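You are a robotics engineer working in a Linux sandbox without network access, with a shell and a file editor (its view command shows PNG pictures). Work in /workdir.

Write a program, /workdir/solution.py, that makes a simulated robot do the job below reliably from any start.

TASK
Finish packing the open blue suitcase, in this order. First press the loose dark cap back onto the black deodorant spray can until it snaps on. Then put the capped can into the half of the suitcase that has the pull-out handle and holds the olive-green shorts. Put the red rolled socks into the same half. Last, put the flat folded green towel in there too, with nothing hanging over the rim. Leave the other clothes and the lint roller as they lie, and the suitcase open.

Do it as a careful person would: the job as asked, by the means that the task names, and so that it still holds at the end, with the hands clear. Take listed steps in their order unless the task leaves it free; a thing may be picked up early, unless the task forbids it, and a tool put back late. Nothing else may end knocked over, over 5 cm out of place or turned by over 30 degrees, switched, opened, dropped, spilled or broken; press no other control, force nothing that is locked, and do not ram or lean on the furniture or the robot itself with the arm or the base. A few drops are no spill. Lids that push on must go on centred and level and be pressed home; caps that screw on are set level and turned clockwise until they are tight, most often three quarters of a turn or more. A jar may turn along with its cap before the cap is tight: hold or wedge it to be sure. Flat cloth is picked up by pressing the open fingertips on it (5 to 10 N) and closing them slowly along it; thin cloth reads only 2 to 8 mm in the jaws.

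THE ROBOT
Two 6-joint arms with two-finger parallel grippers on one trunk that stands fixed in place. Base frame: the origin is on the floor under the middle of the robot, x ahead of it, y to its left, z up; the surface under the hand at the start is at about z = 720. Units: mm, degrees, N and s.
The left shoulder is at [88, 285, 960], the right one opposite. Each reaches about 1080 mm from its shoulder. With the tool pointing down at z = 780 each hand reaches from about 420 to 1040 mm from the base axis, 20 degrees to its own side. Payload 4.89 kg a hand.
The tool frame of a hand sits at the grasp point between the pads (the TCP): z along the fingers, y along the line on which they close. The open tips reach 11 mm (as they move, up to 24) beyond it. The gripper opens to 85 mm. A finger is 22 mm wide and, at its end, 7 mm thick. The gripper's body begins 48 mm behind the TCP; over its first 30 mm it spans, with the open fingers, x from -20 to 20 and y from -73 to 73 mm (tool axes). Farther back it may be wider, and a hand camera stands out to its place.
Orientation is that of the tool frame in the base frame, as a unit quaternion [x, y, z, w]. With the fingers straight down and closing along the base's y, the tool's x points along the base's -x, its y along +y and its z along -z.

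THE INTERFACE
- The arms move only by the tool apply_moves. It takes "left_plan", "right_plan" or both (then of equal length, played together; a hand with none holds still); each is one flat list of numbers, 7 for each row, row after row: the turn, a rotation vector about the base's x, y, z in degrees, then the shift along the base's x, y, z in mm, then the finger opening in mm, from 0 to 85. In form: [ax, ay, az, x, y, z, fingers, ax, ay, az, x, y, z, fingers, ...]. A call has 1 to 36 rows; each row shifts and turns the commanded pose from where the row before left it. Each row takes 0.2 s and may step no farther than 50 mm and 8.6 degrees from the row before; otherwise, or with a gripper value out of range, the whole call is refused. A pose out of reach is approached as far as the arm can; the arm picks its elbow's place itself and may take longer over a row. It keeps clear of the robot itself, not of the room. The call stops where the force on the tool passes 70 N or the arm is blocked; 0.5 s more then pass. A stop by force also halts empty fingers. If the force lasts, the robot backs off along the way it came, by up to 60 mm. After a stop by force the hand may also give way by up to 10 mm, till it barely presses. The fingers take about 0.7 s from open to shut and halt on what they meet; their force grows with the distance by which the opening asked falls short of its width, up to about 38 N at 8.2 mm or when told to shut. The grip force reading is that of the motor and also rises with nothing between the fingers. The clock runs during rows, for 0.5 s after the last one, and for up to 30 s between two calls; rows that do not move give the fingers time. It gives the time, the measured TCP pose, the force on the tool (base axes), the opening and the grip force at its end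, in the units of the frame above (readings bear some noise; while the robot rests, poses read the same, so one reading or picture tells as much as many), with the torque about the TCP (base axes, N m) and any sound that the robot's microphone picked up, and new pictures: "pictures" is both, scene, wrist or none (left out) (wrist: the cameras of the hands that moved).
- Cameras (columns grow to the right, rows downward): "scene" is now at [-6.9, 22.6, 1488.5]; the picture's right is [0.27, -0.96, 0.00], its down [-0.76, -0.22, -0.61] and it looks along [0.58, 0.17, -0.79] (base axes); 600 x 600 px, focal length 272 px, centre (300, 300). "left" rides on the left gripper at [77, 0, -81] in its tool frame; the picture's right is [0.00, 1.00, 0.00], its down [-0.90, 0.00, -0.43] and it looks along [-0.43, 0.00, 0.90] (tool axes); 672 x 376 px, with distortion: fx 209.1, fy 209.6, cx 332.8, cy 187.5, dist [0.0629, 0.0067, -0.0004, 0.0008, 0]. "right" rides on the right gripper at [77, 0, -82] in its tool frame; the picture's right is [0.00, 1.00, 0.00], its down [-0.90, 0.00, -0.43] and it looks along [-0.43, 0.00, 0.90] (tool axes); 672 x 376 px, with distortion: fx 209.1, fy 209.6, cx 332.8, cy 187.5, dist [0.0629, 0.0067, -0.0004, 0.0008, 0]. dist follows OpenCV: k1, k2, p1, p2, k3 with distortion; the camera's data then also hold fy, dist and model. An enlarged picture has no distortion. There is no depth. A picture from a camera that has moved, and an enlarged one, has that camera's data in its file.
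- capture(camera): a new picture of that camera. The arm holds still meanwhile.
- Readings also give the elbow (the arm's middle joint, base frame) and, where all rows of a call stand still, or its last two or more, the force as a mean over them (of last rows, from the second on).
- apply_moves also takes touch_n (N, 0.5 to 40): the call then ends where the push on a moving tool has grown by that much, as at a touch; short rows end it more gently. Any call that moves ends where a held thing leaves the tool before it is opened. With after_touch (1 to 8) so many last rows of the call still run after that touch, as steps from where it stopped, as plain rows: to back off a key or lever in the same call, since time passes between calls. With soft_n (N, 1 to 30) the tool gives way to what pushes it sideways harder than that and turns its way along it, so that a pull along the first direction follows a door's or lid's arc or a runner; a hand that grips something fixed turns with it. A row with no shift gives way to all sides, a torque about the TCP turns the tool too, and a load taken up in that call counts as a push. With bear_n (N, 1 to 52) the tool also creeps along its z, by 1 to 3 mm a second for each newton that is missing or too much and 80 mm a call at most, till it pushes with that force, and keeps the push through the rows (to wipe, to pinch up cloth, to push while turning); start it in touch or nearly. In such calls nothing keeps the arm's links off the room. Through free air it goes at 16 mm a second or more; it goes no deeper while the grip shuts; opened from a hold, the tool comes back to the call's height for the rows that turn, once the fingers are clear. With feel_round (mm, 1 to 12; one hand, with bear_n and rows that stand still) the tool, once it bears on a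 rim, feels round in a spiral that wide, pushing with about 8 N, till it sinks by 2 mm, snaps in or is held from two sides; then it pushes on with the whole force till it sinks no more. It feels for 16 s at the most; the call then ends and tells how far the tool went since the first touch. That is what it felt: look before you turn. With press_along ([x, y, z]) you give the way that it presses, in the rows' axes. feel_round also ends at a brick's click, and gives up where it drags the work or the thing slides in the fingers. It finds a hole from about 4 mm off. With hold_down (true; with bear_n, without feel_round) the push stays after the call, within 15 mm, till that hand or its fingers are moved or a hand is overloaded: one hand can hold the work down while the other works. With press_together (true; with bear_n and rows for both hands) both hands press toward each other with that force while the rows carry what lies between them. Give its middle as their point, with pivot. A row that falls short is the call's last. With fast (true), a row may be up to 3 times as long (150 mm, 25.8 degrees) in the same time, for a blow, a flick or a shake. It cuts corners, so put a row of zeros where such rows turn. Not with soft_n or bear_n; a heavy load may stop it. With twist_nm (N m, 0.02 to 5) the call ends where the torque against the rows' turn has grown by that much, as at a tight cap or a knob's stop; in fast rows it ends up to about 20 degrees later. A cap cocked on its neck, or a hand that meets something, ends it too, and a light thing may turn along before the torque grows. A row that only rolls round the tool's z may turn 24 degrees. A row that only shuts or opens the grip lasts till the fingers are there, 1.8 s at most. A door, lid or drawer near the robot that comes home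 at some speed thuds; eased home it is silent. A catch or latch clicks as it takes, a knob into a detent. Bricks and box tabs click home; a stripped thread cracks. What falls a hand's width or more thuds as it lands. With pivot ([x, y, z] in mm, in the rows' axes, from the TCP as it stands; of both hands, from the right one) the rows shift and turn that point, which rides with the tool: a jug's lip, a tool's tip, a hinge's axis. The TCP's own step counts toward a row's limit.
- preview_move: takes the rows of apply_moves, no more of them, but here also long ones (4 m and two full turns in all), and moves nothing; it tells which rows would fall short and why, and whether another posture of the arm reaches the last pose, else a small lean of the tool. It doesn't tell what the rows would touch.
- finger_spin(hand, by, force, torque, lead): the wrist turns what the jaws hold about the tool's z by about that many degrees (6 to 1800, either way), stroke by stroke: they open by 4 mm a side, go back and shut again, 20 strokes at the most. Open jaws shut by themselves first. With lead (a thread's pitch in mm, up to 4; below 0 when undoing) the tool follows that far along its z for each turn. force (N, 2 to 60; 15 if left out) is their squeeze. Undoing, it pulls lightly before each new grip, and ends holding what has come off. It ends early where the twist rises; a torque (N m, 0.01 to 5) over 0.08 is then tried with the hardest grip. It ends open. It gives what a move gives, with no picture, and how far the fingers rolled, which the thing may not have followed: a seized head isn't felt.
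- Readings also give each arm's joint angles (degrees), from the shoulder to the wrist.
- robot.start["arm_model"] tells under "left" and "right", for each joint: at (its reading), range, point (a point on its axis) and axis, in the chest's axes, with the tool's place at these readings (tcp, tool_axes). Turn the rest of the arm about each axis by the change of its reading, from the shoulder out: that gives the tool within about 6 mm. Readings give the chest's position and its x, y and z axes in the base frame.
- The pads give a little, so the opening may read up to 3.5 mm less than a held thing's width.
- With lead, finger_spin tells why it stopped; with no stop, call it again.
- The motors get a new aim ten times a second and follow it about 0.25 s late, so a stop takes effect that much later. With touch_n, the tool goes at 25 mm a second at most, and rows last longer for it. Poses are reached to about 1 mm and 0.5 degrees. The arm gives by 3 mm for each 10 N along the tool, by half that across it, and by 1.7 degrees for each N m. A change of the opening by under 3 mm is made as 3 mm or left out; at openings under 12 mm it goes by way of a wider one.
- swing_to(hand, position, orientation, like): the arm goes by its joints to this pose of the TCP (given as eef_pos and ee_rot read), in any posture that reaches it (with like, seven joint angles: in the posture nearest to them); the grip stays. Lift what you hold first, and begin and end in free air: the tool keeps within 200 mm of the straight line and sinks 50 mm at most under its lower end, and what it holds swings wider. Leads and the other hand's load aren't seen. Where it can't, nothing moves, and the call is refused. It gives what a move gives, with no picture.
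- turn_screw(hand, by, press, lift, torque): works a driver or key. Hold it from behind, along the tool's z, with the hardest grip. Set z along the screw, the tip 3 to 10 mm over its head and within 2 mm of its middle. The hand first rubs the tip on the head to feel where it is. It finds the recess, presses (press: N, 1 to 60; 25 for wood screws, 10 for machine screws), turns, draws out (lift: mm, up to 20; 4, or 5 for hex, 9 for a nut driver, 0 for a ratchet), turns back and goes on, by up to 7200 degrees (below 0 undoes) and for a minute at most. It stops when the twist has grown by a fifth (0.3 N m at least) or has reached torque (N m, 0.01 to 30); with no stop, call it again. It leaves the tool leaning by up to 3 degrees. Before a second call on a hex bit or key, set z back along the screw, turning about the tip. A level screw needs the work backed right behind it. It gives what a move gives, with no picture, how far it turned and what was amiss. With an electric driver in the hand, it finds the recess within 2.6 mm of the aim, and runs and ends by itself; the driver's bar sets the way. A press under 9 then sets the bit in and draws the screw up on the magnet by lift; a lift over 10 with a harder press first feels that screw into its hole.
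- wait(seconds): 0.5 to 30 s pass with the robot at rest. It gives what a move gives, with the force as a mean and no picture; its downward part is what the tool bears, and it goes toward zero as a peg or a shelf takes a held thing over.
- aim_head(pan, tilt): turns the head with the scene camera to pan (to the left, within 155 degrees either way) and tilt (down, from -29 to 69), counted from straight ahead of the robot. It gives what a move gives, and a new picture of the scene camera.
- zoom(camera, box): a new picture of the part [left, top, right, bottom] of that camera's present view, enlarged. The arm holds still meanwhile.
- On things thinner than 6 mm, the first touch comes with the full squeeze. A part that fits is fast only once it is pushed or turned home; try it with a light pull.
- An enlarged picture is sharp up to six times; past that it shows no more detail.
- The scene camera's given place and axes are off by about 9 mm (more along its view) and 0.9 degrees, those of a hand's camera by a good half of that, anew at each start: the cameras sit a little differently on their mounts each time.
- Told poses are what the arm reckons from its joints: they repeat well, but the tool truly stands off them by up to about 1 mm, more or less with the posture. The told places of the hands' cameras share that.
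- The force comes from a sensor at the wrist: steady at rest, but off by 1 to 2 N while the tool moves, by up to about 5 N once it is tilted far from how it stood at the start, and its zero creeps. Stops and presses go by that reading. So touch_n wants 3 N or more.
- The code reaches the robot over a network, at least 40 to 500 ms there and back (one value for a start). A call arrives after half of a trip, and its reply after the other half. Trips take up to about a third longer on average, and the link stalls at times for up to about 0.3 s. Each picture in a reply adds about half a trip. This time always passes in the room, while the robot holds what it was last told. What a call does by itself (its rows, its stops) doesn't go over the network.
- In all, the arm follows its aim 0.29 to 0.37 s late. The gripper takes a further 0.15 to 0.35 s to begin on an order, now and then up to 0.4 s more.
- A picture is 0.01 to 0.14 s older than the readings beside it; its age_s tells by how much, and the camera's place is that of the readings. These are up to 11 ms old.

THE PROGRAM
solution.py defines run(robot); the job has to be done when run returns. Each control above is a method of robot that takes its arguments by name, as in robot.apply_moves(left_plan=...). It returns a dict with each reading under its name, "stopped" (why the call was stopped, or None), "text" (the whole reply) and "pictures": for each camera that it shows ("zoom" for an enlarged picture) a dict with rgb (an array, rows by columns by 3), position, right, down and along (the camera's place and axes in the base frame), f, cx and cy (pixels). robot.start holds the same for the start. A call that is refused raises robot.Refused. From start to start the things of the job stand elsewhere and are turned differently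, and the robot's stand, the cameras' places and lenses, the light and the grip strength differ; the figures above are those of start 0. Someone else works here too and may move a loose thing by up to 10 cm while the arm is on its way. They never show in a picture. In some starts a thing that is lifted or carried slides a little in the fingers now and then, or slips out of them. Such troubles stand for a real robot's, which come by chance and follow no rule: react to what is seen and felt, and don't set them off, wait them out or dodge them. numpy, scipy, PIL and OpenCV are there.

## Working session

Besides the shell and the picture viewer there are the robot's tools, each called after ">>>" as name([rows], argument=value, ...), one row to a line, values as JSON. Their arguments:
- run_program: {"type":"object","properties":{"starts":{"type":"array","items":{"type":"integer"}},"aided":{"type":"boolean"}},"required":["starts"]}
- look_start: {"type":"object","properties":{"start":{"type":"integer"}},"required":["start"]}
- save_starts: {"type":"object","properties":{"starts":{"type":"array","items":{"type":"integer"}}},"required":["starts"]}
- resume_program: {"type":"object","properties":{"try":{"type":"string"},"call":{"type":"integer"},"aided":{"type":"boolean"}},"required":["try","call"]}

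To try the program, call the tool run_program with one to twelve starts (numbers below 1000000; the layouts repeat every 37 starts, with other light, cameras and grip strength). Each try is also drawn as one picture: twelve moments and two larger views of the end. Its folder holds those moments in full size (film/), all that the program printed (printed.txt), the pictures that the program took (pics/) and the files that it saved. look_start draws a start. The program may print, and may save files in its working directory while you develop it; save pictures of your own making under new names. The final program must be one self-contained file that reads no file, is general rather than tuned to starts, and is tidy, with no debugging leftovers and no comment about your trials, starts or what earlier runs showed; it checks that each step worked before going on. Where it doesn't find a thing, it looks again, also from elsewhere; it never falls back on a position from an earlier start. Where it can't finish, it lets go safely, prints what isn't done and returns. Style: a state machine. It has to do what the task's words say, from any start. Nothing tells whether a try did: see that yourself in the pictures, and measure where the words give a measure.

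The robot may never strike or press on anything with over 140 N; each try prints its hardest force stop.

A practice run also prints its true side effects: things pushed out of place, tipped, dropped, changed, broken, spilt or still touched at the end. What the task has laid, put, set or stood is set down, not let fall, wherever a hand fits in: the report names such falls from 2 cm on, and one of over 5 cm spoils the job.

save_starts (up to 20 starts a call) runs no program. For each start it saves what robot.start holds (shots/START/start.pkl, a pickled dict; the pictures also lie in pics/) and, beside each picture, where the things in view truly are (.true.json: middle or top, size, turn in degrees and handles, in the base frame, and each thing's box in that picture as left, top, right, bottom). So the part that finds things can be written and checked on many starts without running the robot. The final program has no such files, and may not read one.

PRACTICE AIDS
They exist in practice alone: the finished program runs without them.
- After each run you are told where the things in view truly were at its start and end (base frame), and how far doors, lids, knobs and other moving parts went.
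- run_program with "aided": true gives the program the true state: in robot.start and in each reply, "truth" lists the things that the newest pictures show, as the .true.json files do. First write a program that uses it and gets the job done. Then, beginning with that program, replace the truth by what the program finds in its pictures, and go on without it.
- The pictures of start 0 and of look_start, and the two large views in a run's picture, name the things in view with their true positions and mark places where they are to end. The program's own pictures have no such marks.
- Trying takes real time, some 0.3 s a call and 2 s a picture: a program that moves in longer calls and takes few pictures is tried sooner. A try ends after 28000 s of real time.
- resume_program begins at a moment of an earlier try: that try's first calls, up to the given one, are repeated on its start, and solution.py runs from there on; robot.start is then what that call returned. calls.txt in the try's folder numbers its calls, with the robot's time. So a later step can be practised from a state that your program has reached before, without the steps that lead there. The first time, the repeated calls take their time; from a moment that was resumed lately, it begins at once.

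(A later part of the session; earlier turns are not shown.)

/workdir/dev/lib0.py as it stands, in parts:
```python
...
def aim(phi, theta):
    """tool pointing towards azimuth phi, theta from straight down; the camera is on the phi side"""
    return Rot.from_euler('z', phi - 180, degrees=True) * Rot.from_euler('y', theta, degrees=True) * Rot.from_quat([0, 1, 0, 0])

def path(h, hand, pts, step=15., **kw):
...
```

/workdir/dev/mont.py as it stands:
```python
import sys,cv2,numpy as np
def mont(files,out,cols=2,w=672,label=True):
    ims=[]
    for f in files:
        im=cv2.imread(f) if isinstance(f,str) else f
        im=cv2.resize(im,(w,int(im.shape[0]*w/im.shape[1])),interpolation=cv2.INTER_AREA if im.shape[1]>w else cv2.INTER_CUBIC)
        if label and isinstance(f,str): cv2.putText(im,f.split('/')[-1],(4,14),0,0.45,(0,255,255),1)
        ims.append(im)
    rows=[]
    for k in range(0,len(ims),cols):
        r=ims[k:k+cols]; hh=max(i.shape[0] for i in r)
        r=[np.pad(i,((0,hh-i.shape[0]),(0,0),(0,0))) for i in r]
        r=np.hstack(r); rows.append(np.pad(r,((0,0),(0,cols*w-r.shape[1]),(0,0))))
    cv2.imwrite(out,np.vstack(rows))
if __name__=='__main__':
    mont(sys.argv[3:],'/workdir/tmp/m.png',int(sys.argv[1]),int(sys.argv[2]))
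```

```bash
cd /workdir; L=""; for d in $(ls -d runs/* | tail -5); do grep -v '^go' $d/printed.txt | sed "s/'name': 'folded towel', //; s/'corners.*'top_z/'top_z/; s/\.0//g" | cut -c1-200 ; L="$L $(ls $d/pics/*_zoom.png | head -1)"; done;  for d in $(ls -d runs/* | tail -5); do L="$L $(ls $d/pics/*_zoom.png | tail -1)"; done; python3 dev/mont.py 5 360 $L
```

```text
VARIANT 1
STOP stopped in row 7 (left hand): the force on the tool changed by as much as was asked; the commanded pose now lies on the row's line, as far along as the tool got
[351.  760.4 750.7] 4.6 37.7 [-0.9, -1, 7.6]
   TRUE {'centre': [357, 672, 727], 'top_z': 752, 'own_corners': [[449, 818, 723], [430, 814, 729], [452, 535, 729], [456, 527, 723]], 'lies_open': 0.47}
path left [ 420.  620. 1150.] -> [ 419.4  619.7 1147.8] [-47.9, -14, 0, 101.5, 87.6, 90.3, -47.6] [0, 0.3, -0.7] 4.2 19.7
   TRUE {'centre': [412, 617, 965], 'top_z': 1143, 'own_corners': [[483, 716, 887], [487, 608, 1078], [525, 595, 901], [329, 597, 746]], 'lies_open': 0.2}
path left [ 560. -260. 1160.] -> [ 560.8 -258.8 1159.6] [41.1, 36.3, 0, 48.1, 106.6, 78.6, 43.4] [1.5, 1.8, 0.2] 4.2 25.9
   TRUE {'centre': [563, -274, 976], 'top_z': 1156, 'own_corners': [[636, -228, 888], [633, -269, 1092], [639, -298, 909], [502, -293, 752]], 'lies_open': 0.17}
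path left [560. -25. 785.] -> [559.6 -25.  785.1] [30, 38.8, 0, 93.6, 132.2, 89.5, 30] [0, -0.4, 0.2] 4.2 34.3
   TRUE {'centre': [542, -159, 766], 'top_z': 801, 'own_corners': [[594, -200, 749], [640, -2, 749], [657, -245, 753], [507, -208, 748]], 'lies_open': 0.45}
fingers left 45 -> 44.8 0.2 [559.7 -25.  785.4] [0.1, 0.1, 0.3] None
path left [ 500.  400. 1050.] -> [ 499.3  399.7 1050.4] [-15.3, -8.4, 0, 111.3, 102.5, 89.6, -15.3] [0.1, -0.6, 0.1] 44.8 40
   TRUE {'centre': [540, -160, 764], 'top_z': 802, 'own_corners': [[594, -200, 749], [641, -5, 749], [657, -246, 752], [507, -208, 749]], 'lies_open': 0.47}
VARIANT 2
STOP stopped in row 8 (left hand): the force on the tool changed by as much as was asked; the commanded pose now lies on the row's line, as far along as the tool got
[350.7 782.2 749.3] 10.4 18.4 [0.1, -1.7, 8.3]
   TRUE {'centre': [352, 670, 726], 'top_z': 750, 'own_corners': [[427, 810, 723], [433, 817, 727], [449, 522, 728], [452, 524, 723]], 'lies_open': 0.49}
path left [ 420.  620. 1150.] -> [ 418.6  619.7 1146.1] [-51.5, -11.1, 0, 98.1, 79.9, 84.7, -51.5] [0.3, 0.2, -1.2] 8.4 20.1
   TRUE {'centre': [403, 609, 1005], 'top_z': 1146, 'own_corners': [[488, 623, 1050], [464, 673, 1093], [474, 641, 859], [371, 636, 840]], 'lies_open': 0.15}
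path left [ 560. -260. 1160.] -> [ 559.9 -259.5 1159.9] [41.1, 36.2, 0, 48.2, 106.6, 78.4, 43.5] [1, 0.6, -2.5] 8 25.5
   TRUE {'centre': [554, -281, 1018], 'top_z': 1163, 'own_corners': [[640, -263, 1071], [600, -215, 1100], [641, -249, 882], [512, -260, 852]], 'lies_open': 0.17}
path left [560. -25. 785.] -> [560.4 -25.6 786.4] [30, 38.7, 0, 93.6, 132.4, 89.7, 30.1] [0, 0.1, 0.1] 7.6 33.2
   TRUE {'centre': [546, -134, 761], 'top_z': 789, 'own_corners': [[641, -61, 749], [647, 3, 749], [637, -185, 749], [519, -172, 748]], 'lies_open': 0.38}
fingers left 45 -> 44.8 0 [560.3 -25.5 786.2] [0.8, 0, -0.3] None
path left [ 500.  400. 1050.] -> [ 499.2  399.6 1050. ] [-15.2, -8.5, 0, 111.5, 102.9, 89.8, -15.1] [-0.2, 0.4, -0.1] 44.8 38.2
   TRUE {'centre': [545, -134, 760], 'top_z': 789, 'own_corners': [[642, -62, 749], [658, 3, 749], [637, -185, 749], [519, -172, 749]], 'lies_open': 0.4}
VARIANT 3
STOP stopped in row 7 (left hand): the force on the tool changed by as much as was asked; the commanded pose now lies on the row's line, as far along as the tool got
[350.3 650.2 750.8] 6.7 19.7 [-1.6, 1.5, 7.3]
   TRUE {'centre': [352, 647, 727], 'top_z': 754, 'own_corners': [[459, 774, 723], [451, 771, 729], [446, 518, 728], [449, 520, 723]], 'lies_open': 0.44}
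path left [ 420.  620. 1150.] -> [ 419.1  619.7 1148.1] [-47.9, -14.1, 0, 101.5, 87.6, 90.3, -48] [-0.2, -0.6, -1] 5.9 25.5
   TRUE {'centre': [409, 616, 1057], 'top_z': 1149, 'own_corners': [[462, 651, 956], [480, 638, 983], [470, 606, 981], [434, 621, 948]], 'lies_open': 0.14}
path left [ 560. -150. 1050.] -> [ 560.4 -151.2 1050.6] [38.7, 37.2, 0, 53.6, 90.5, 90.2, 38.6] [0.1, -0.2, -0.8] 5.9 30.6
   TRUE {'centre': [549, -153, 959], 'top_z': 1052, 'own_corners': [[599, -116, 858], [620, -132, 885], [611, -162, 883], [571, -147, 850]], 'lies_open': 0.13}
path left [ 560. -150.  785.] -> [ 561.2 -150.1  790.7] [38.5, 48.3, 0, 74.2, 122.2, 90, 38.5] [-1.5, 0.1, 14.6] 5.9 35.3
   TRUE {'centre': [547, -158, 765], 'top_z': 807, 'own_corners': [[626, -95, 749], [631, -119, 757], [615, -164, 749], [569, -146, 747]], 'lies_open': 0.24}
fingers left 45 -> 44.8 0 [ 561.7 -150.9  794.9] [-0.2, -0.4, 0.5] None
path left [ 500.  400. 1050.] -> [ 498.7  402.1 1038.4] [-15.3, -8.2, 0, 113, 104.8, 90.1, -15.4] [-0.3, -0.5, -0.2] 45.1 42.7
   TRUE {'centre': [545, -155, 767], 'top_z': 806, 'own_corners': [[625, -91, 749], [629, -116, 751], [615, -163, 749], [568, -142, 748]], 'lies_open': 0.25}
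VARIANT 4
STOP stopped in row 6 (left hand): the force on the tool changed by as much as was asked; the commanded pose now lies on the row's line, as far along as the tool got
[264.3 650.6 750.3] 3.5 5 [-0.8, 1.7, 7.2]
   TRUE {'centre': [349, 650, 725], 'top_z': 731, 'own_corners': [[454, 799, 723], [446, 796, 729], [448, 504, 728], [451, 506, 723]], 'lies_open': 0.53}
STOP stopped in row 3 (left hand): the held thing left the tool; the commanded pose is now the measured one
path left [ 420.  620. 1150.] -> [275.  636.2 804.1] [-71, -3.3, 0, 152.9, 149.6, 90.2, -160.8] [0.2, 0.2, -0.6] 0 20.1
   TRUE {'centre': [348, 650, 725], 'top_z': 731, 'own_corners': [[453, 799, 723], [446, 796, 729], [448, 504, 728], [451, 506, 723]], 'lies_open': 0.53}
   >> stopped in row 3 (left hand): the held thing left the tool; the commanded pose is now the measured one
path left [ 660. -130. 1080.] -> [ 660.9 -129.5 1080.2] [32.9, 49, 0, 28.6, 77.5, 89.9, -56.9] [0, 0.2, 0] 0 26.9
   TRUE {'centre': [348, 650, 725], 'top_z': 731, 'own_corners': [[453, 799, 723], [446, 796, 729], [448, 504, 728], [451, 506, 723]], 'lies_open': 0.53}
path left [ 460. -130.  785.] -> [ 459.9 -130.9  783.8] [42.6, 40.1, 0, 91.2, 131.2, 89.9, -47.2] [0.4, 0.3, 0] 0 34.8
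   TRUE {'centre': [348, 650, 725], 'top_z': 731, 'own_corners': [[453, 799, 723], [446, 796, 729], [448, 504, 728], [451, 506, 723]], 'lies_open': 0.53}
fingers left 45 -> 44.8 0.1 [ 459.9 -130.9  783.7] [0.5, 0.2, -0.3] None
path left [ 500.  400. 1050.] -> [ 500.4  399.9 1049.8] [-15.2, -8.3, 0, 111.3, 102.8, 89.8, -105] [-0.1, 0, 0.1] 44.8 41.1
   TRUE {'centre': [348, 650, 725], 'top_z': 731, 'own_corners': [[453, 799, 723], [446, 796, 729], [448, 504, 728], [451, 506, 723]], 'lies_open': 0.53}
VARIANT 5
STOP stopped in row 7 (left hand): the force on the tool changed by as much as was asked; the commanded pose now lies on the row's line, as far along as the tool got
[280.4 765.5 750.7] 6.8 10.9 [0.1, -0.1, 7.5]
   TRUE {'centre': [349, 656, 726], 'top_z': 741, 'own_corners': [[437, 806, 723], [430, 803, 729], [444, 506, 728], [447, 508, 723]], 'lies_open': 0.49}
path left [ 420.  620. 1150.] -> [ 418.7  619.1 1147.7] [-48, -14.1, 0, 101.5, 87.3, 90.2, -93] [-0.4, -0.2, -0.4] 6.1 25.7
   TRUE {'centre': [427, 605, 976], 'top_z': 1137, 'own_corners': [[327, 619, 930], [422, 642, 978], [481, 576, 842], [424, 602, 783]], 'lies_open': 0.16}
path left [ 640. -230. 1200.] -> [ 640.3 -228.7 1200.4] [35.5, 44.5, 0, 27.5, 93.2, 76.4, -6.8] [-0.3, 0.8, -0.2] 6.1 31.4
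   TRUE {'centre': [660, -263, 1034], 'top_z': 1195, 'own_corners': [[543, -240, 971], [666, -228, 1039], [718, -306, 911], [655, -288, 844]], 'lies_open': 0.17}
path left [470. -25. 785.] -> [470.  -26.4 784.5] [34.6, 32.6, 0, 105.4, 138, 89.9, -10.2] [0.3, -1.1, 1.4] 6.1 41.9
   TRUE {'centre': [544, -133, 760], 'top_z': 793, 'own_corners': [[486, -89, 749], [555, -110, 760], [655, -237, 763], [612, -221, 749]], 'lies_open': 0.35}
fingers left 45 -> 45.2 0 [470.  -26.3 784.4] [0.1, -0.4, 0.3] None
path left [ 500.  400. 1050.] -> [ 498.7  399.9 1050.1] [-15.2, -8.6, 0, 111.5, 102.8, 89.8, -60.1] [-0.8, -0.5, 0.6] 44.9 47.4
   TRUE {'centre': [544, -133, 760], 'top_z': 791, 'own_corners': [[486, -89, 749], [555, -110, 760], [655, -237, 764], [612, -221, 749]], 'lies_open': 0.36}
```

View /workdir/tmp/m.png

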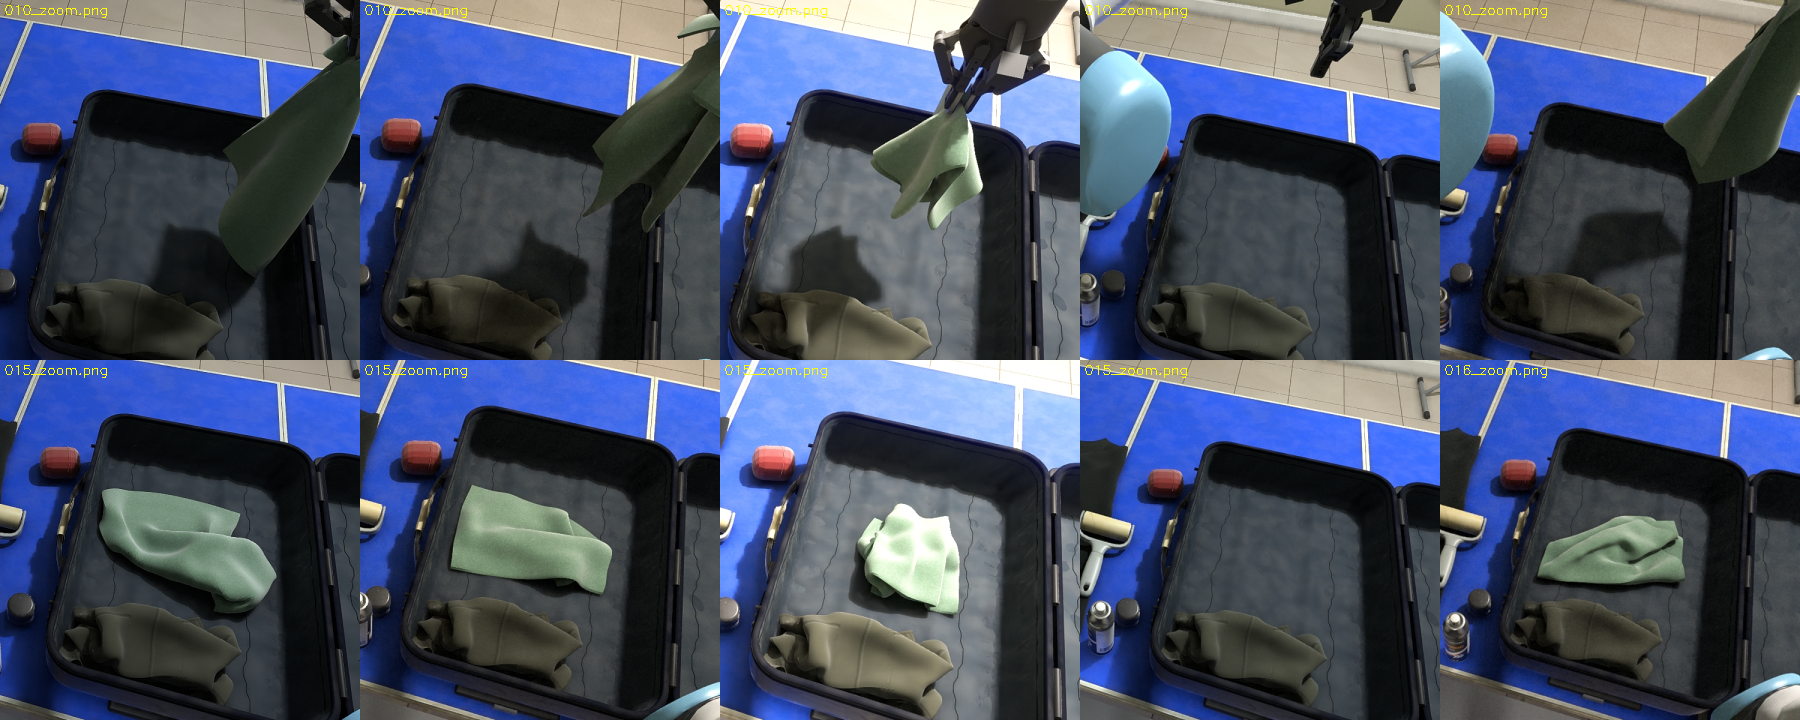

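```bash
cd /workdir
cat > dev/pic.py <<'E'
import json,cv2,numpy as np
def load(f):
    f=f[:-4] if f.endswith('.png') else f
    d=json.load(open(f+'.json'))
    for k in ('position','right','down','along','dist'):
        if k in d: d[k]=np.array(d[k],float)
    d['rgb']=cv2.imread(f+'.png')[:,:,::-1].copy()
    return d
def project(pic,P):
    d=np.asarray(P,float)-pic['position']; z=d@pic['along']; x=d@pic['right']/z; y=d@pic['down']/z
    if 'dist' in pic:
        k1,k2,p1,p2,k3=pic['dist']; r=x*x+y*y; g=1+r*(k1+r*(k2+r*k3))
        x,y=x*g+2*p1*x*y+p2*(r+2*x*x),y*g+p1*(r+2*y*y)+2*p2*x*y
    return np.stack([pic['cx']+pic['f']*x,pic['cy']+pic.get('fy',pic['f'])*y],-1)
def top(pic,x0,x1,y0,y1,z,res=1.,grid=50,gamma=1.):
    xs=np.arange(x1,x0,-res); ys=np.arange(y1,y0,-res)
    P=np.stack(np.broadcast_arrays(xs[:,None],ys[None],z),-1)
    uv=project(pic,P).astype(np.float32)
    im=cv2.remap(pic['rgb'],uv[...,0]-.5,uv[...,1]-.5,cv2.INTER_LINEAR)[:,:,::-1].copy()
    im=(255*(im/255.)**gamma).astype(np.uint8)
    if grid:
        for x in range(int(np.ceil(x0/grid)*grid),int(x1),grid):
            r=int((x1-x)/res); cv2.putText(im,str(x),(0,r+4),0,.35,(0,255,255))
            for y in range(int(np.ceil(y0/grid)*grid),int(y1),grid):
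                c=int((y1-y)/res); cv2.circle(im,(c,r),1,(0,255,255),-1)
        for y in range(int(np.ceil(y0/grid)*grid),int(y1),grid): cv2.putText(im,str(y),(int((y1-y)/res)-10,10),0,.35,(0,255,255))
    return im
E
python3 - <<'E'
import sys; sys.path.insert(0,'/workdir/dev')
from pic import *
a=top(load('runs/003_start0/pics/002_zoom'),150,900,-450,300,840.,gamma=.5)
b=top(load('runs/003_start0/pics/002_zoom'),150,900,-450,300,720.,gamma=.5)
cv2.imwrite('tmp/m.png',np.hstack([a,b]))
E
```

```text
(no output)
```

View /workdir/tmp/m.png

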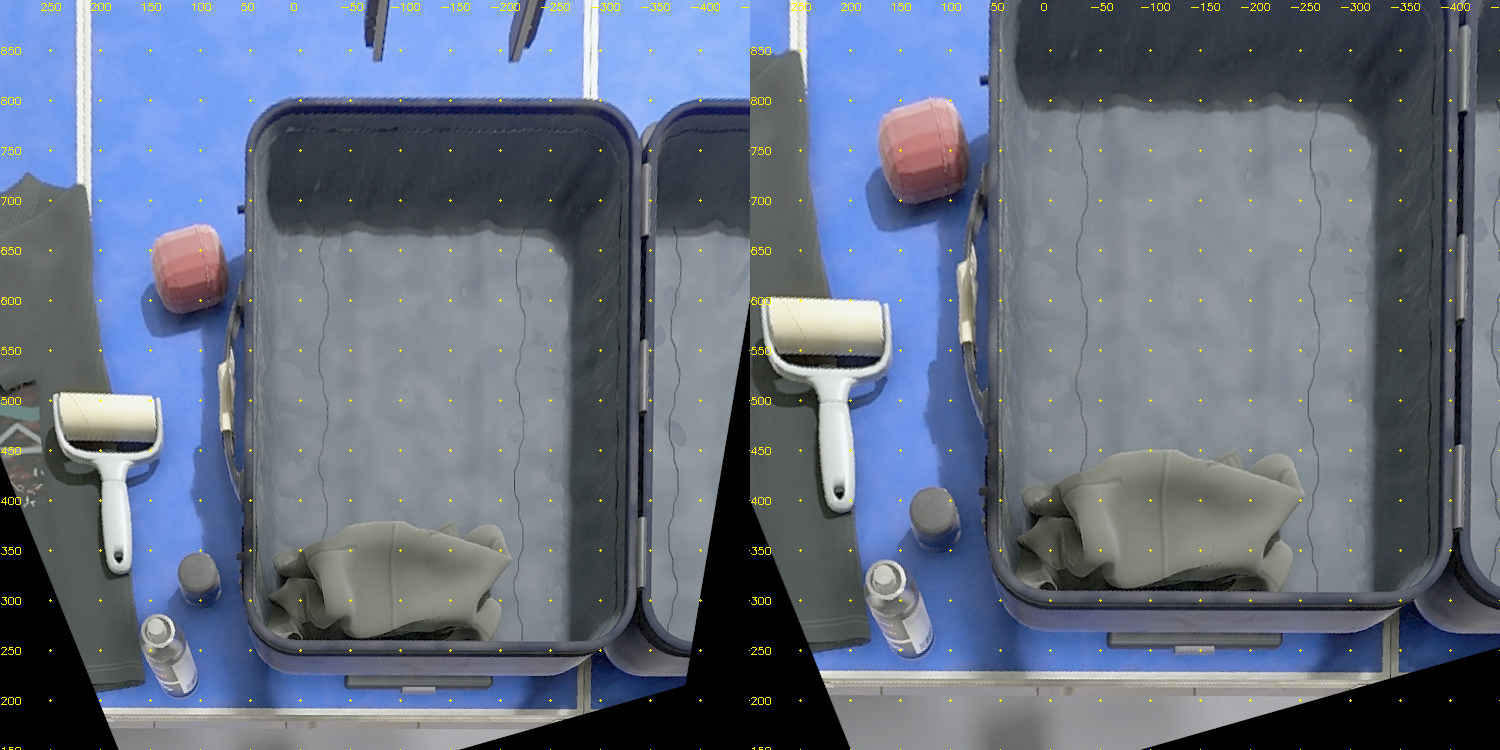

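```bash
mkdir -p /workdir/src; cd /workdir; cat > src/a_head.py <<'E'
"""Cap the deodorant can, then pack the can, the socks and the towel into the suitcase.

Lengths are in mm, angles in degrees, forces in N; places are in the robot's base frame.
"""
import math
from dataclasses import dataclass, field

import cv2
import numpy as np
from scipy import ndimage, optimize
from scipy.spatial.transform import Rotation

# Sizes of the things of the job.
TABLE_Z = 720.0
RADIUS = 24.0                   # of the can and of its cap
CAP_HEIGHT = 43.0
BODY_HEIGHT = 124.0             # the cap's seat on the can
COLLAR_HEIGHT = 141.0           # the metal ring round the nozzle
COLLAR_RADIUS = 16.0
BARE_HEIGHT = 154.0
CAPPED_HEIGHT = BODY_HEIGHT + CAP_HEIGHT
SOCKS_RADIUS = 28.0
SOCKS_LENGTH = 76.0
TOWEL_SIZE = (300.0, 210.0)
TOWEL_THICKNESS = 9.0
HALF_SIZE = np.array([540.0, 394.0])    # one half of the suitcase, over its rim
CORNER_RADIUS = 60.0
WALL = 14.0
RIM_Z = TABLE_Z + 120.0
LINING_Z = TABLE_Z + 26.0

# The robot's build.
SHOULDER_Z = 960.0
UPPER_ARM, FOREARM = 425.0, 392.0
WRIST_SIDE, WRIST_AHEAD, WRIST_TO_TCP = 134.0, 100.0, 242.0
OPEN = 85.0

UP = np.array([0.0, 0.0, 1.0])


# ---------------------------------------------------------------- geometry

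def unit(v):
    return np.asarray(v, float) / np.linalg.norm(v)


def heading(degrees):
    """Level unit vector with this azimuth."""
    return np.array([math.cos(math.radians(degrees)), math.sin(math.radians(degrees)), 0.0])


def azimuth(v):
    return math.degrees(math.atan2(v[1], v[0]))


def at_height(p, z):
    return np.array([p[0], p[1], z], float)


def apart(p, q):
    """Level distance between two places."""
    return math.hypot(p[0] - q[0], p[1] - q[1])


def turned(axis, degrees):
    return Rotation.from_rotvec(unit(axis) * degrees, degrees=True).as_matrix()


def tool_axes(camera_side, tilt=0.0):
    """Tool pointing down with its camera toward this azimuth, its tip then swung that way by tilt."""
    x = heading(camera_side)
    y = np.cross(-UP, x)
    return turned(y, tilt) @ np.column_stack([x, y, -UP])


def tip_reach(opening):
    """How far the fingertips stand beyond the TCP."""
    return 24.0 - 13.0 * (opening / OPEN) ** 2
E
cat > src/b_arm.py <<'E'


# ---------------------------------------------------------------- the arms

class Slipped(Exception):
    """What a hand held has left its fingers."""


class Failed(Exception):
    """A step did not work out; the message says why."""


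class Arm:
    """One arm: its reach, its motions and its latest readings."""

    def __init__(self, link, name):
        self.link, self.name = link, name
        self.side = 1.0 if name == "left" else -1.0
        self.base = np.array([60.0, 420.0 * self.side, SHOULDER_Z])
        self.opening = OPEN
        self.holding = None
        self.camera_shift = np.zeros(3)
        self.rest = (np.array([430.0, 640.0 * self.side, 1100.0]), tool_axes(180.0))

    def reading(self, key):
        return self.link.readings[f"{self.name}_{key}"]

    @property
    def place(self):
        return np.array(self.reading("eef_pos"), float)

    @property
    def axes(self):
        return Rotation.from_quat(self.reading("ee_rot")).as_matrix()

    @property
    def width(self):
        return float(self.reading("gripper_width"))

    def _wrist(self, place, pointing):
        """The wrist's centre, the arm plane's outward and sideways directions, and the wrist's axis."""
        centre = place - WRIST_TO_TCP * pointing
        distance = max(apart(centre, self.base), WRIST_SIDE)
        outward = heading(azimuth(centre - self.base) + self.side * math.degrees(math.asin(WRIST_SIDE / distance)))
        sideways = np.cross(UP, outward)
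        return centre, outward, sideways, np.cross(pointing, sideways)

    def _roll(self, place, axes):
        """The last joint's angle at a pose."""
        zero = -unit(self._wrist(place, axes[:, 2])[3])
        return math.degrees(math.atan2(np.cross(zero, axes[:, 0]) @ axes[:, 2], zero @ axes[:, 0]))

    def ease(self, place, axes):
        """How far a pose lies inside the arm's reach, roughly in mm; below 0 it lies outside."""
        centre, outward, _, axis = self._wrist(place, axes[:, 2])
        arm = centre - WRIST_AHEAD * unit(axis) - self.base
        stretch = math.hypot(arm @ outward, arm[2])
        return min(UPPER_ARM + FOREARM - 3.0 - stretch, stretch - 150.0, apart(centre, self.base) - 215.0,
                   3.0 * (170.0 - abs(self._roll(place, axes))), 200.0 * (np.linalg.norm(axis) - 0.35))

    def shape(self, place, axes, opening):
        """Balls (centres, radii) that cover the hand, its camera and the wrist at a pose."""
        half, tip = opening / 2.0, tip_reach(opening)
        finger = [(x, half + 4.0, tip - z, 5.0) for x in (-6.0, 6.0) for z in (5.0, 17.0, 29.0)]
        finger += [(0.0, half + 11.0, tip - 42.0, 14.0), (0.0, 0.75 * half + 22.0, tip - 62.0, 20.0),
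                   (0.0, 0.25 * half + 42.0, -76.0, 20.0), (0.0, 20.0, -70.0, 20.0)]
        balls = np.array([(x, s * y, z, r) for x, y, z, r in finger for s in (-1.0, 1.0)]
                         + [(0.0, 0.0, -112.0, 42.0), (0.0, 0.0, -160.0, 46.0), (0.0, 0.0, -WRIST_TO_TCP, 62.0),
                            (82.0, 0.0, -93.0, 26.0), (55.0, 0.0, -110.0, 14.0)])
        centre, _, sideways, axis = self._wrist(place, axes[:, 2])
        inner = centre - WRIST_AHEAD * unit(axis)
        joints = [inner, inner + self.side * 127.0 * sideways]
        return np.vstack([place + balls[:, :3] @ axes.T, joints]), np.append(balls[:, 3], [62.0, 62.0])

    def _between(self, start, end, share):
        """The pose part way between two others, the last joint turning within its range."""
        (p0, a0), (p1, a1) = start, end
        place, pointing = p0 + share * (p1 - p0), unit(a0[:, 2] + share * (a1[:, 2] - a0[:, 2]))
        roll = (1.0 - share) * self._roll(p0, a0) + share * self._roll(p1, a1)
        x = turned(pointing, roll) @ -unit(self._wrist(place, pointing)[3])
        return place, np.column_stack([x, np.cross(pointing, x), pointing])

    def _leg(self, start, end, step):
        """Rows from one pose to another."""
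        turn = Rotation.from_matrix(end[1] @ start[1].T).as_rotvec(degrees=True)
        if np.linalg.norm(turn) < 30.0 and abs(self._roll(*start) - self._roll(*end)) < 180.0:
            count = max(1, math.ceil(np.linalg.norm(end[0] - start[0]) / step), math.ceil(np.linalg.norm(turn) / 7.0))
            return [[*(turn / count), *((end[0] - start[0]) / count), self.opening]] * count
        count = max(4, math.ceil(np.linalg.norm(end[0] - start[0]) / step))
        while True:
            poses = [self._between(start, end, share) for share in np.linspace(0.0, 1.0, count + 1)]
            rows = [[*Rotation.from_matrix(b[1] @ a[1].T).as_rotvec(degrees=True), *(b[0] - a[0]), self.opening]
                    for a, b in zip(poses, poses[1:])]
            if max(np.linalg.norm(row[:3]) for row in rows) <= 8.0:
                return rows
            count += 2

    def _play(self, rows, **options):
        """Runs rows, in as many calls as they need, and tells why they stopped early, if they did."""
        for first in range(0, len(rows), 36):
            plan = [float(v) for row in rows[first:first + 36] for v in row]
            stopped = self.link.call("apply_moves", **{f"{self.name}_plan": plan}, **options)["stopped"]
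            if self.holding and ("left the tool" in (stopped or "") or self.width < self.holding[1]):
                name, self.holding = self.holding[0], None
                raise Slipped(f"the {name} slipped out of the fingers")
            if stopped:
                return stopped
        return None

    def _rows(self, poses, step):
        rows, last = [], (self.place, self.axes)
        for place, axes in poses:
            pose = (np.array(place, float), last[1] if axes is None else axes)
            rows += self._leg(last, pose, step)
            last = pose
        return rows

    def follow(self, poses, step=45.0):
        """Goes through poses (place, axes or None) in free air."""
        stopped = self._play(self._rows(poses, step))
        if stopped and np.linalg.norm(self.place - poses[-1][0]) > 10.0:
            raise Failed(f"the {self.name} arm was stopped on its way ({stopped})")

    def go(self, place, axes=None, step=45.0):
        self.follow([(place, axes)], step)

    def settle(self, place, axes):
        """Goes to a pose and takes up what is left of the way."""
        self.go(place, axes, 25.0)
        if np.linalg.norm(self.place - place) > 1.2:
            self.go(place, axes, 25.0)

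    def feel_to(self, place, force, step=5.0):
        """Moves slowly toward a place; tells whether it touched something first."""
        return self._play(self._rows([(place, None)], step), touch_n=force) is not None

    def bear(self, force, rows, openings=()):
        """Pushes along the tool with this force, standing still or while the fingers shut."""
        plan = [[0.0] * 6 + [self.opening]] * rows + [[0.0] * 6 + [width] for width in openings]
        self.opening = plan[-1][-1]
        self._play(plan, bear_n=force)

    def fingers(self, opening):
        """Opens or shuts the fingers and waits till they rest."""
        self.opening = float(opening)
        self._play([[0.0] * 6 + [self.opening]])
        if abs(self.width - opening) > 2.0 and self.reading("grasp_force") < 15.0:
            self.link.call("wait", seconds=0.8)

    def let_go(self, opening):
        self.holding = None
        self.fingers(opening)

    def travel(self, place, axes, height=None, step=45.0):
        """Goes to a pose by a way that keeps at least this high, above all that stands on the table."""
        height = TABLE_Z + 235.0 if height is None else height
        start, poses = self.place, []
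        if apart(start, place) > 25.0 or Rotation.from_matrix(axes @ self.axes.T).magnitude() > 0.2:
            if start[2] < height - 5.0:
                poses.append((at_height(start, height), None))
            if place[2] < height - 5.0:
                poses.append((at_height(place, height), axes))
        self.follow(poses + [(place, axes)], step)

    def park(self):
        self.opening = OPEN if self.place[2] > RIM_Z + 60.0 else self.opening
        if np.linalg.norm(self.place - self.rest[0]) > 5.0:
            self.travel(*self.rest)


class Link:
    """Passes calls on to the robot and keeps its latest readings and what it has heard."""

    def __init__(self, robot):
        self.robot = robot
        self.readings = dict(robot.start)
        self.heard = []

    def call(self, control, **arguments):
        reply = getattr(self.robot, control)(**arguments)
        self.readings.update(reply)
        self.heard += [line for line in reply["text"].splitlines() if line.startswith("heard")]
        return reply
E
cat > src/c_room.py <<'E'


# ---------------------------------------------------------------- the room

@dataclass
class Half:
    """One half of the open suitcase."""
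    centre: np.ndarray
    yaw: float                  # of its long side, pointing away from the robot
    hinge: float = -1.0         # the side on which the other half lies: +1 left, -1 right

    def point(self, along, across, z=RIM_Z):
        return at_height(self.centre + along * heading(self.yaw) + across * heading(self.yaw + 90.0), z)

    def local(self, points):
        offset = np.asarray(points, float)[..., :2] - self.centre[:2]
        return offset @ np.column_stack([heading(self.yaw)[:2], heading(self.yaw + 90.0)[:2]])

    def outside(self, points):
        """Level distance of points from the rim's outer edge, below 0 within it."""
        q = np.abs(self.local(points)) - (HALF_SIZE / 2.0 - CORNER_RADIUS)
        return np.linalg.norm(np.maximum(q, 0.0), axis=-1) + np.minimum(q.max(axis=-1), 0.0) - CORNER_RADIUS

    def other(self):
        return Half(self.point(0.0, self.hinge * (HALF_SIZE[1] + 12.0)), self.yaw, -self.hinge)

    def holds(self, point):
        return self.outside(point) < -WALL


def prism_distance(level, above):
    """Distance from an upright solid, given the level distance from its side and the height over its top."""
    return np.where(level > 0.0, np.hypot(level, np.maximum(above, 0.0)), np.maximum(level, above))


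def clearance(balls, half, posts=()):
    """The least gap between balls and the suitcase's walls or upright posts (place, radius, top)."""
    centres, radii = balls
    gaps = [np.where(radii > 15.0, centres[:, 2] - TABLE_Z - 45.0, np.inf)]
    for part in (half, half.other()):
        gaps.append(prism_distance(np.abs(part.outside(centres) + WALL / 2.0) - WALL / 2.0, centres[:, 2] - RIM_Z))
    along, across = half.local(centres).T
    grip = np.maximum(np.abs(along) - 105.0, np.abs(across + half.hinge * (HALF_SIZE[1] / 2.0 + 12.0)) - 16.0)
    gaps.append(prism_distance(grip, centres[:, 2] - RIM_Z))
    for place, radius, top in posts:
        gaps.append(prism_distance(np.linalg.norm(centres[:, :2] - place[:2], axis=1) - radius, centres[:, 2] - top))
    return float((np.min(gaps, axis=0) - radii).min())
E
cat > dev/t_kin.py <<'E'
import sys,pickle,json
exec(''.join(open(f'/workdir/src/{n}.py').read() for n in ('a_head','b_arm','c_room')))
class R: start=pickle.load(open('/workdir/shots/0/start.pkl','rb'))
L=Link(R); l,r=Arm(L,'left'),Arm(L,'right')
print(tool_axes(180).round(2), tool_axes(210,65).round(2))
print(l._roll(l.place,l.axes), r._roll(r.place,r.axes), r._roll(np.array([243,137,805.]),tool_axes(210,65)), r._roll(np.array([350,110,751.]),tool_axes(90)))
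print(r.ease(np.array([329.3,186.8,971.5]),tool_axes(210,65)),l.ease(np.array([275,650,745.]),tool_axes(90)),l.ease(np.array([660,-130,1080.]),tool_axes(90)))
for s in range(37):
    T={t['name']:t for t in json.load(open(f'/workdir/shots/{s}/pics/000_scene.true.json'))['things']}
    can=np.array(T['deodorant can']['centre']); c=np.array(T['suitcase']['centre'])
    half=Half(np.array([c[0]-1.5,c[1]-13,0]),0.); cap=np.array([c[0]-161.3,c[1]+244,745])
    best=max((min(clearance(r.shape(cap,tool_axes(a),64),half,[(can,24,844),(can,16,874)]),r.ease(cap,tool_axes(a))),a) for a in range(0,360,10))
    out=[]
    for arm in (l,r):
        p=at_height(can,805)
        b=max((min(2*clearance(arm.shape(p,tool_axes(a,65),85),half),arm.ease(p,tool_axes(a,65)),arm.ease(p+170*UP,tool_axes(a,65))),a) for a in range(0,360,10))
        q=half.point(180,-10,770)
        e=max((min(3*clearance(arm.shape(q,tool_axes(a,-25),70),half),arm.ease(q,tool_axes(a,-25)),arm.ease(q+130*UP,tool_axes(a,-25))),a) for a in (90,270))
        out.append((round(b[0]),b[1],round(e[0]),e[1]))
    print(s,round(apart(can,cap)),'cap',round(best[0]),best[1],out)
E
python3 dev/t_kin.py
```

```text
[[-1.  0.  0.]
 [ 0.  1.  0.]
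 [ 0.  0. -1.]] [[-0.37 -0.5  -0.78]
 [-0.21  0.87 -0.45]
 [ 0.91  0.   -0.42]]
11.592146869674611 20.432092232024345 9.060776100890475 138.4991700430992
-7.9158211974150845 23.640140170299844 23.41730057084237
0 111 cap 5 130 [(83, 220, 16, 90), (82, 300, 16, 270)]
1 72 cap 3 120 [(65, 230, 16, 90), (83, 280, 16, 270)]
2 125 cap 5 130 [(83, 210, 11, 90), (83, 280, 16, 270)]
3 105 cap 5 130 [(73, 220, 16, 90), (83, 290, 16, 270)]
4 126 cap 5 130 [(83, 220, 16, 90), (70, 300, 16, 270)]
5 102 cap 5 130 [(83, 210, 16, 90), (83, 290, 16, 270)]
6 110 cap 5 130 [(83, 230, 16, 90), (53, 310, 16, 270)]
7 71 cap 5 120 [(80, 240, 16, 90), (55, 310, 16, 270)]
8 72 cap 4 120 [(78, 240, 16, 90), (59, 300, 16, 270)]
9 123 cap 5 130 [(71, 220, 16, 90), (83, 290, 16, 270)]
10 107 cap 5 130 [(80, 220, 16, 90), (68, 290, 16, 270)]
11 118 cap 5 130 [(83, 210, 16, 90), (83, 290, 16, 270)]
12 70 cap 3 120 [(65, 230, 16, 90), (83, 290, 16, 270)]
13 123 cap 5 130 [(83, 220, 16, 90), (83, 300, 16, 270)]
14 78 cap 5 120 [(63, 230, 16, 90), (83, 280, 16, 270)]
15 80 cap 5 120 [(82, 240, 16, 90), (56, 310, 16, 270)]
16 79 cap 5 110 [(80, 230, 16, 90), (70, 300, 16, 270)]
17 114 cap 5 130 [(76, 240, 16, 90), (62, 300, 16, 270)]
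18 112 cap 5 130 [(83, 230, 16, 90), (68, 310, 16, 270)]
19 116 cap 5 130 [(83, 240, 16, 90), (62, 310, 16, 270)]
20 83 cap 5 120 [(79, 220, 16, 90), (71, 300, 16, 270)]
21 127 cap 5 130 [(68, 220, 16, 90), (83, 290, 16, 270)]
22 78 cap 5 110 [(75, 220, 16, 90), (83, 280, 16, 270)]
23 123 cap 5 130 [(83, 240, 16, 90), (56, 310, 16, 270)]
24 113 cap 5 130 [(83, 240, 16, 90), (61, 310, 16, 270)]
25 125 cap 5 130 [(75, 230, 16, 90), (81, 290, 16, 270)]
26 81 cap 5 120 [(83, 240, 16, 90), (63, 310, 16, 270)]
27 127 cap 5 130 [(83, 230, 16, 90), (70, 310, 16, 270)]
28 73 cap 5 110 [(81, 230, 16, 90), (76, 300, 16, 270)]
29 102 cap 5 130 [(60, 230, 16, 90), (83, 290, 16, 270)]
30 78 cap 5 110 [(82, 240, 16, 90), (56, 310, 16, 270)]
31 66 cap 2 130 [(72, 240, 16, 90), (61, 300, 16, 270)]
32 64 cap 0 120 [(62, 240, 16, 90), (61, 290, 16, 270)]
33 75 cap 5 110 [(83, 240, 16, 90), (62, 310, 16, 270)]
34 118 cap 5 130 [(83, 220, 16, 90), (79, 290, 16, 270)]
35 80 cap 5 120 [(65, 220, 11, 90), (83, 280, 16, 270)]
36 106 cap 5 130 [(68, 230, 16, 90), (83, 290, 16, 270)]
```

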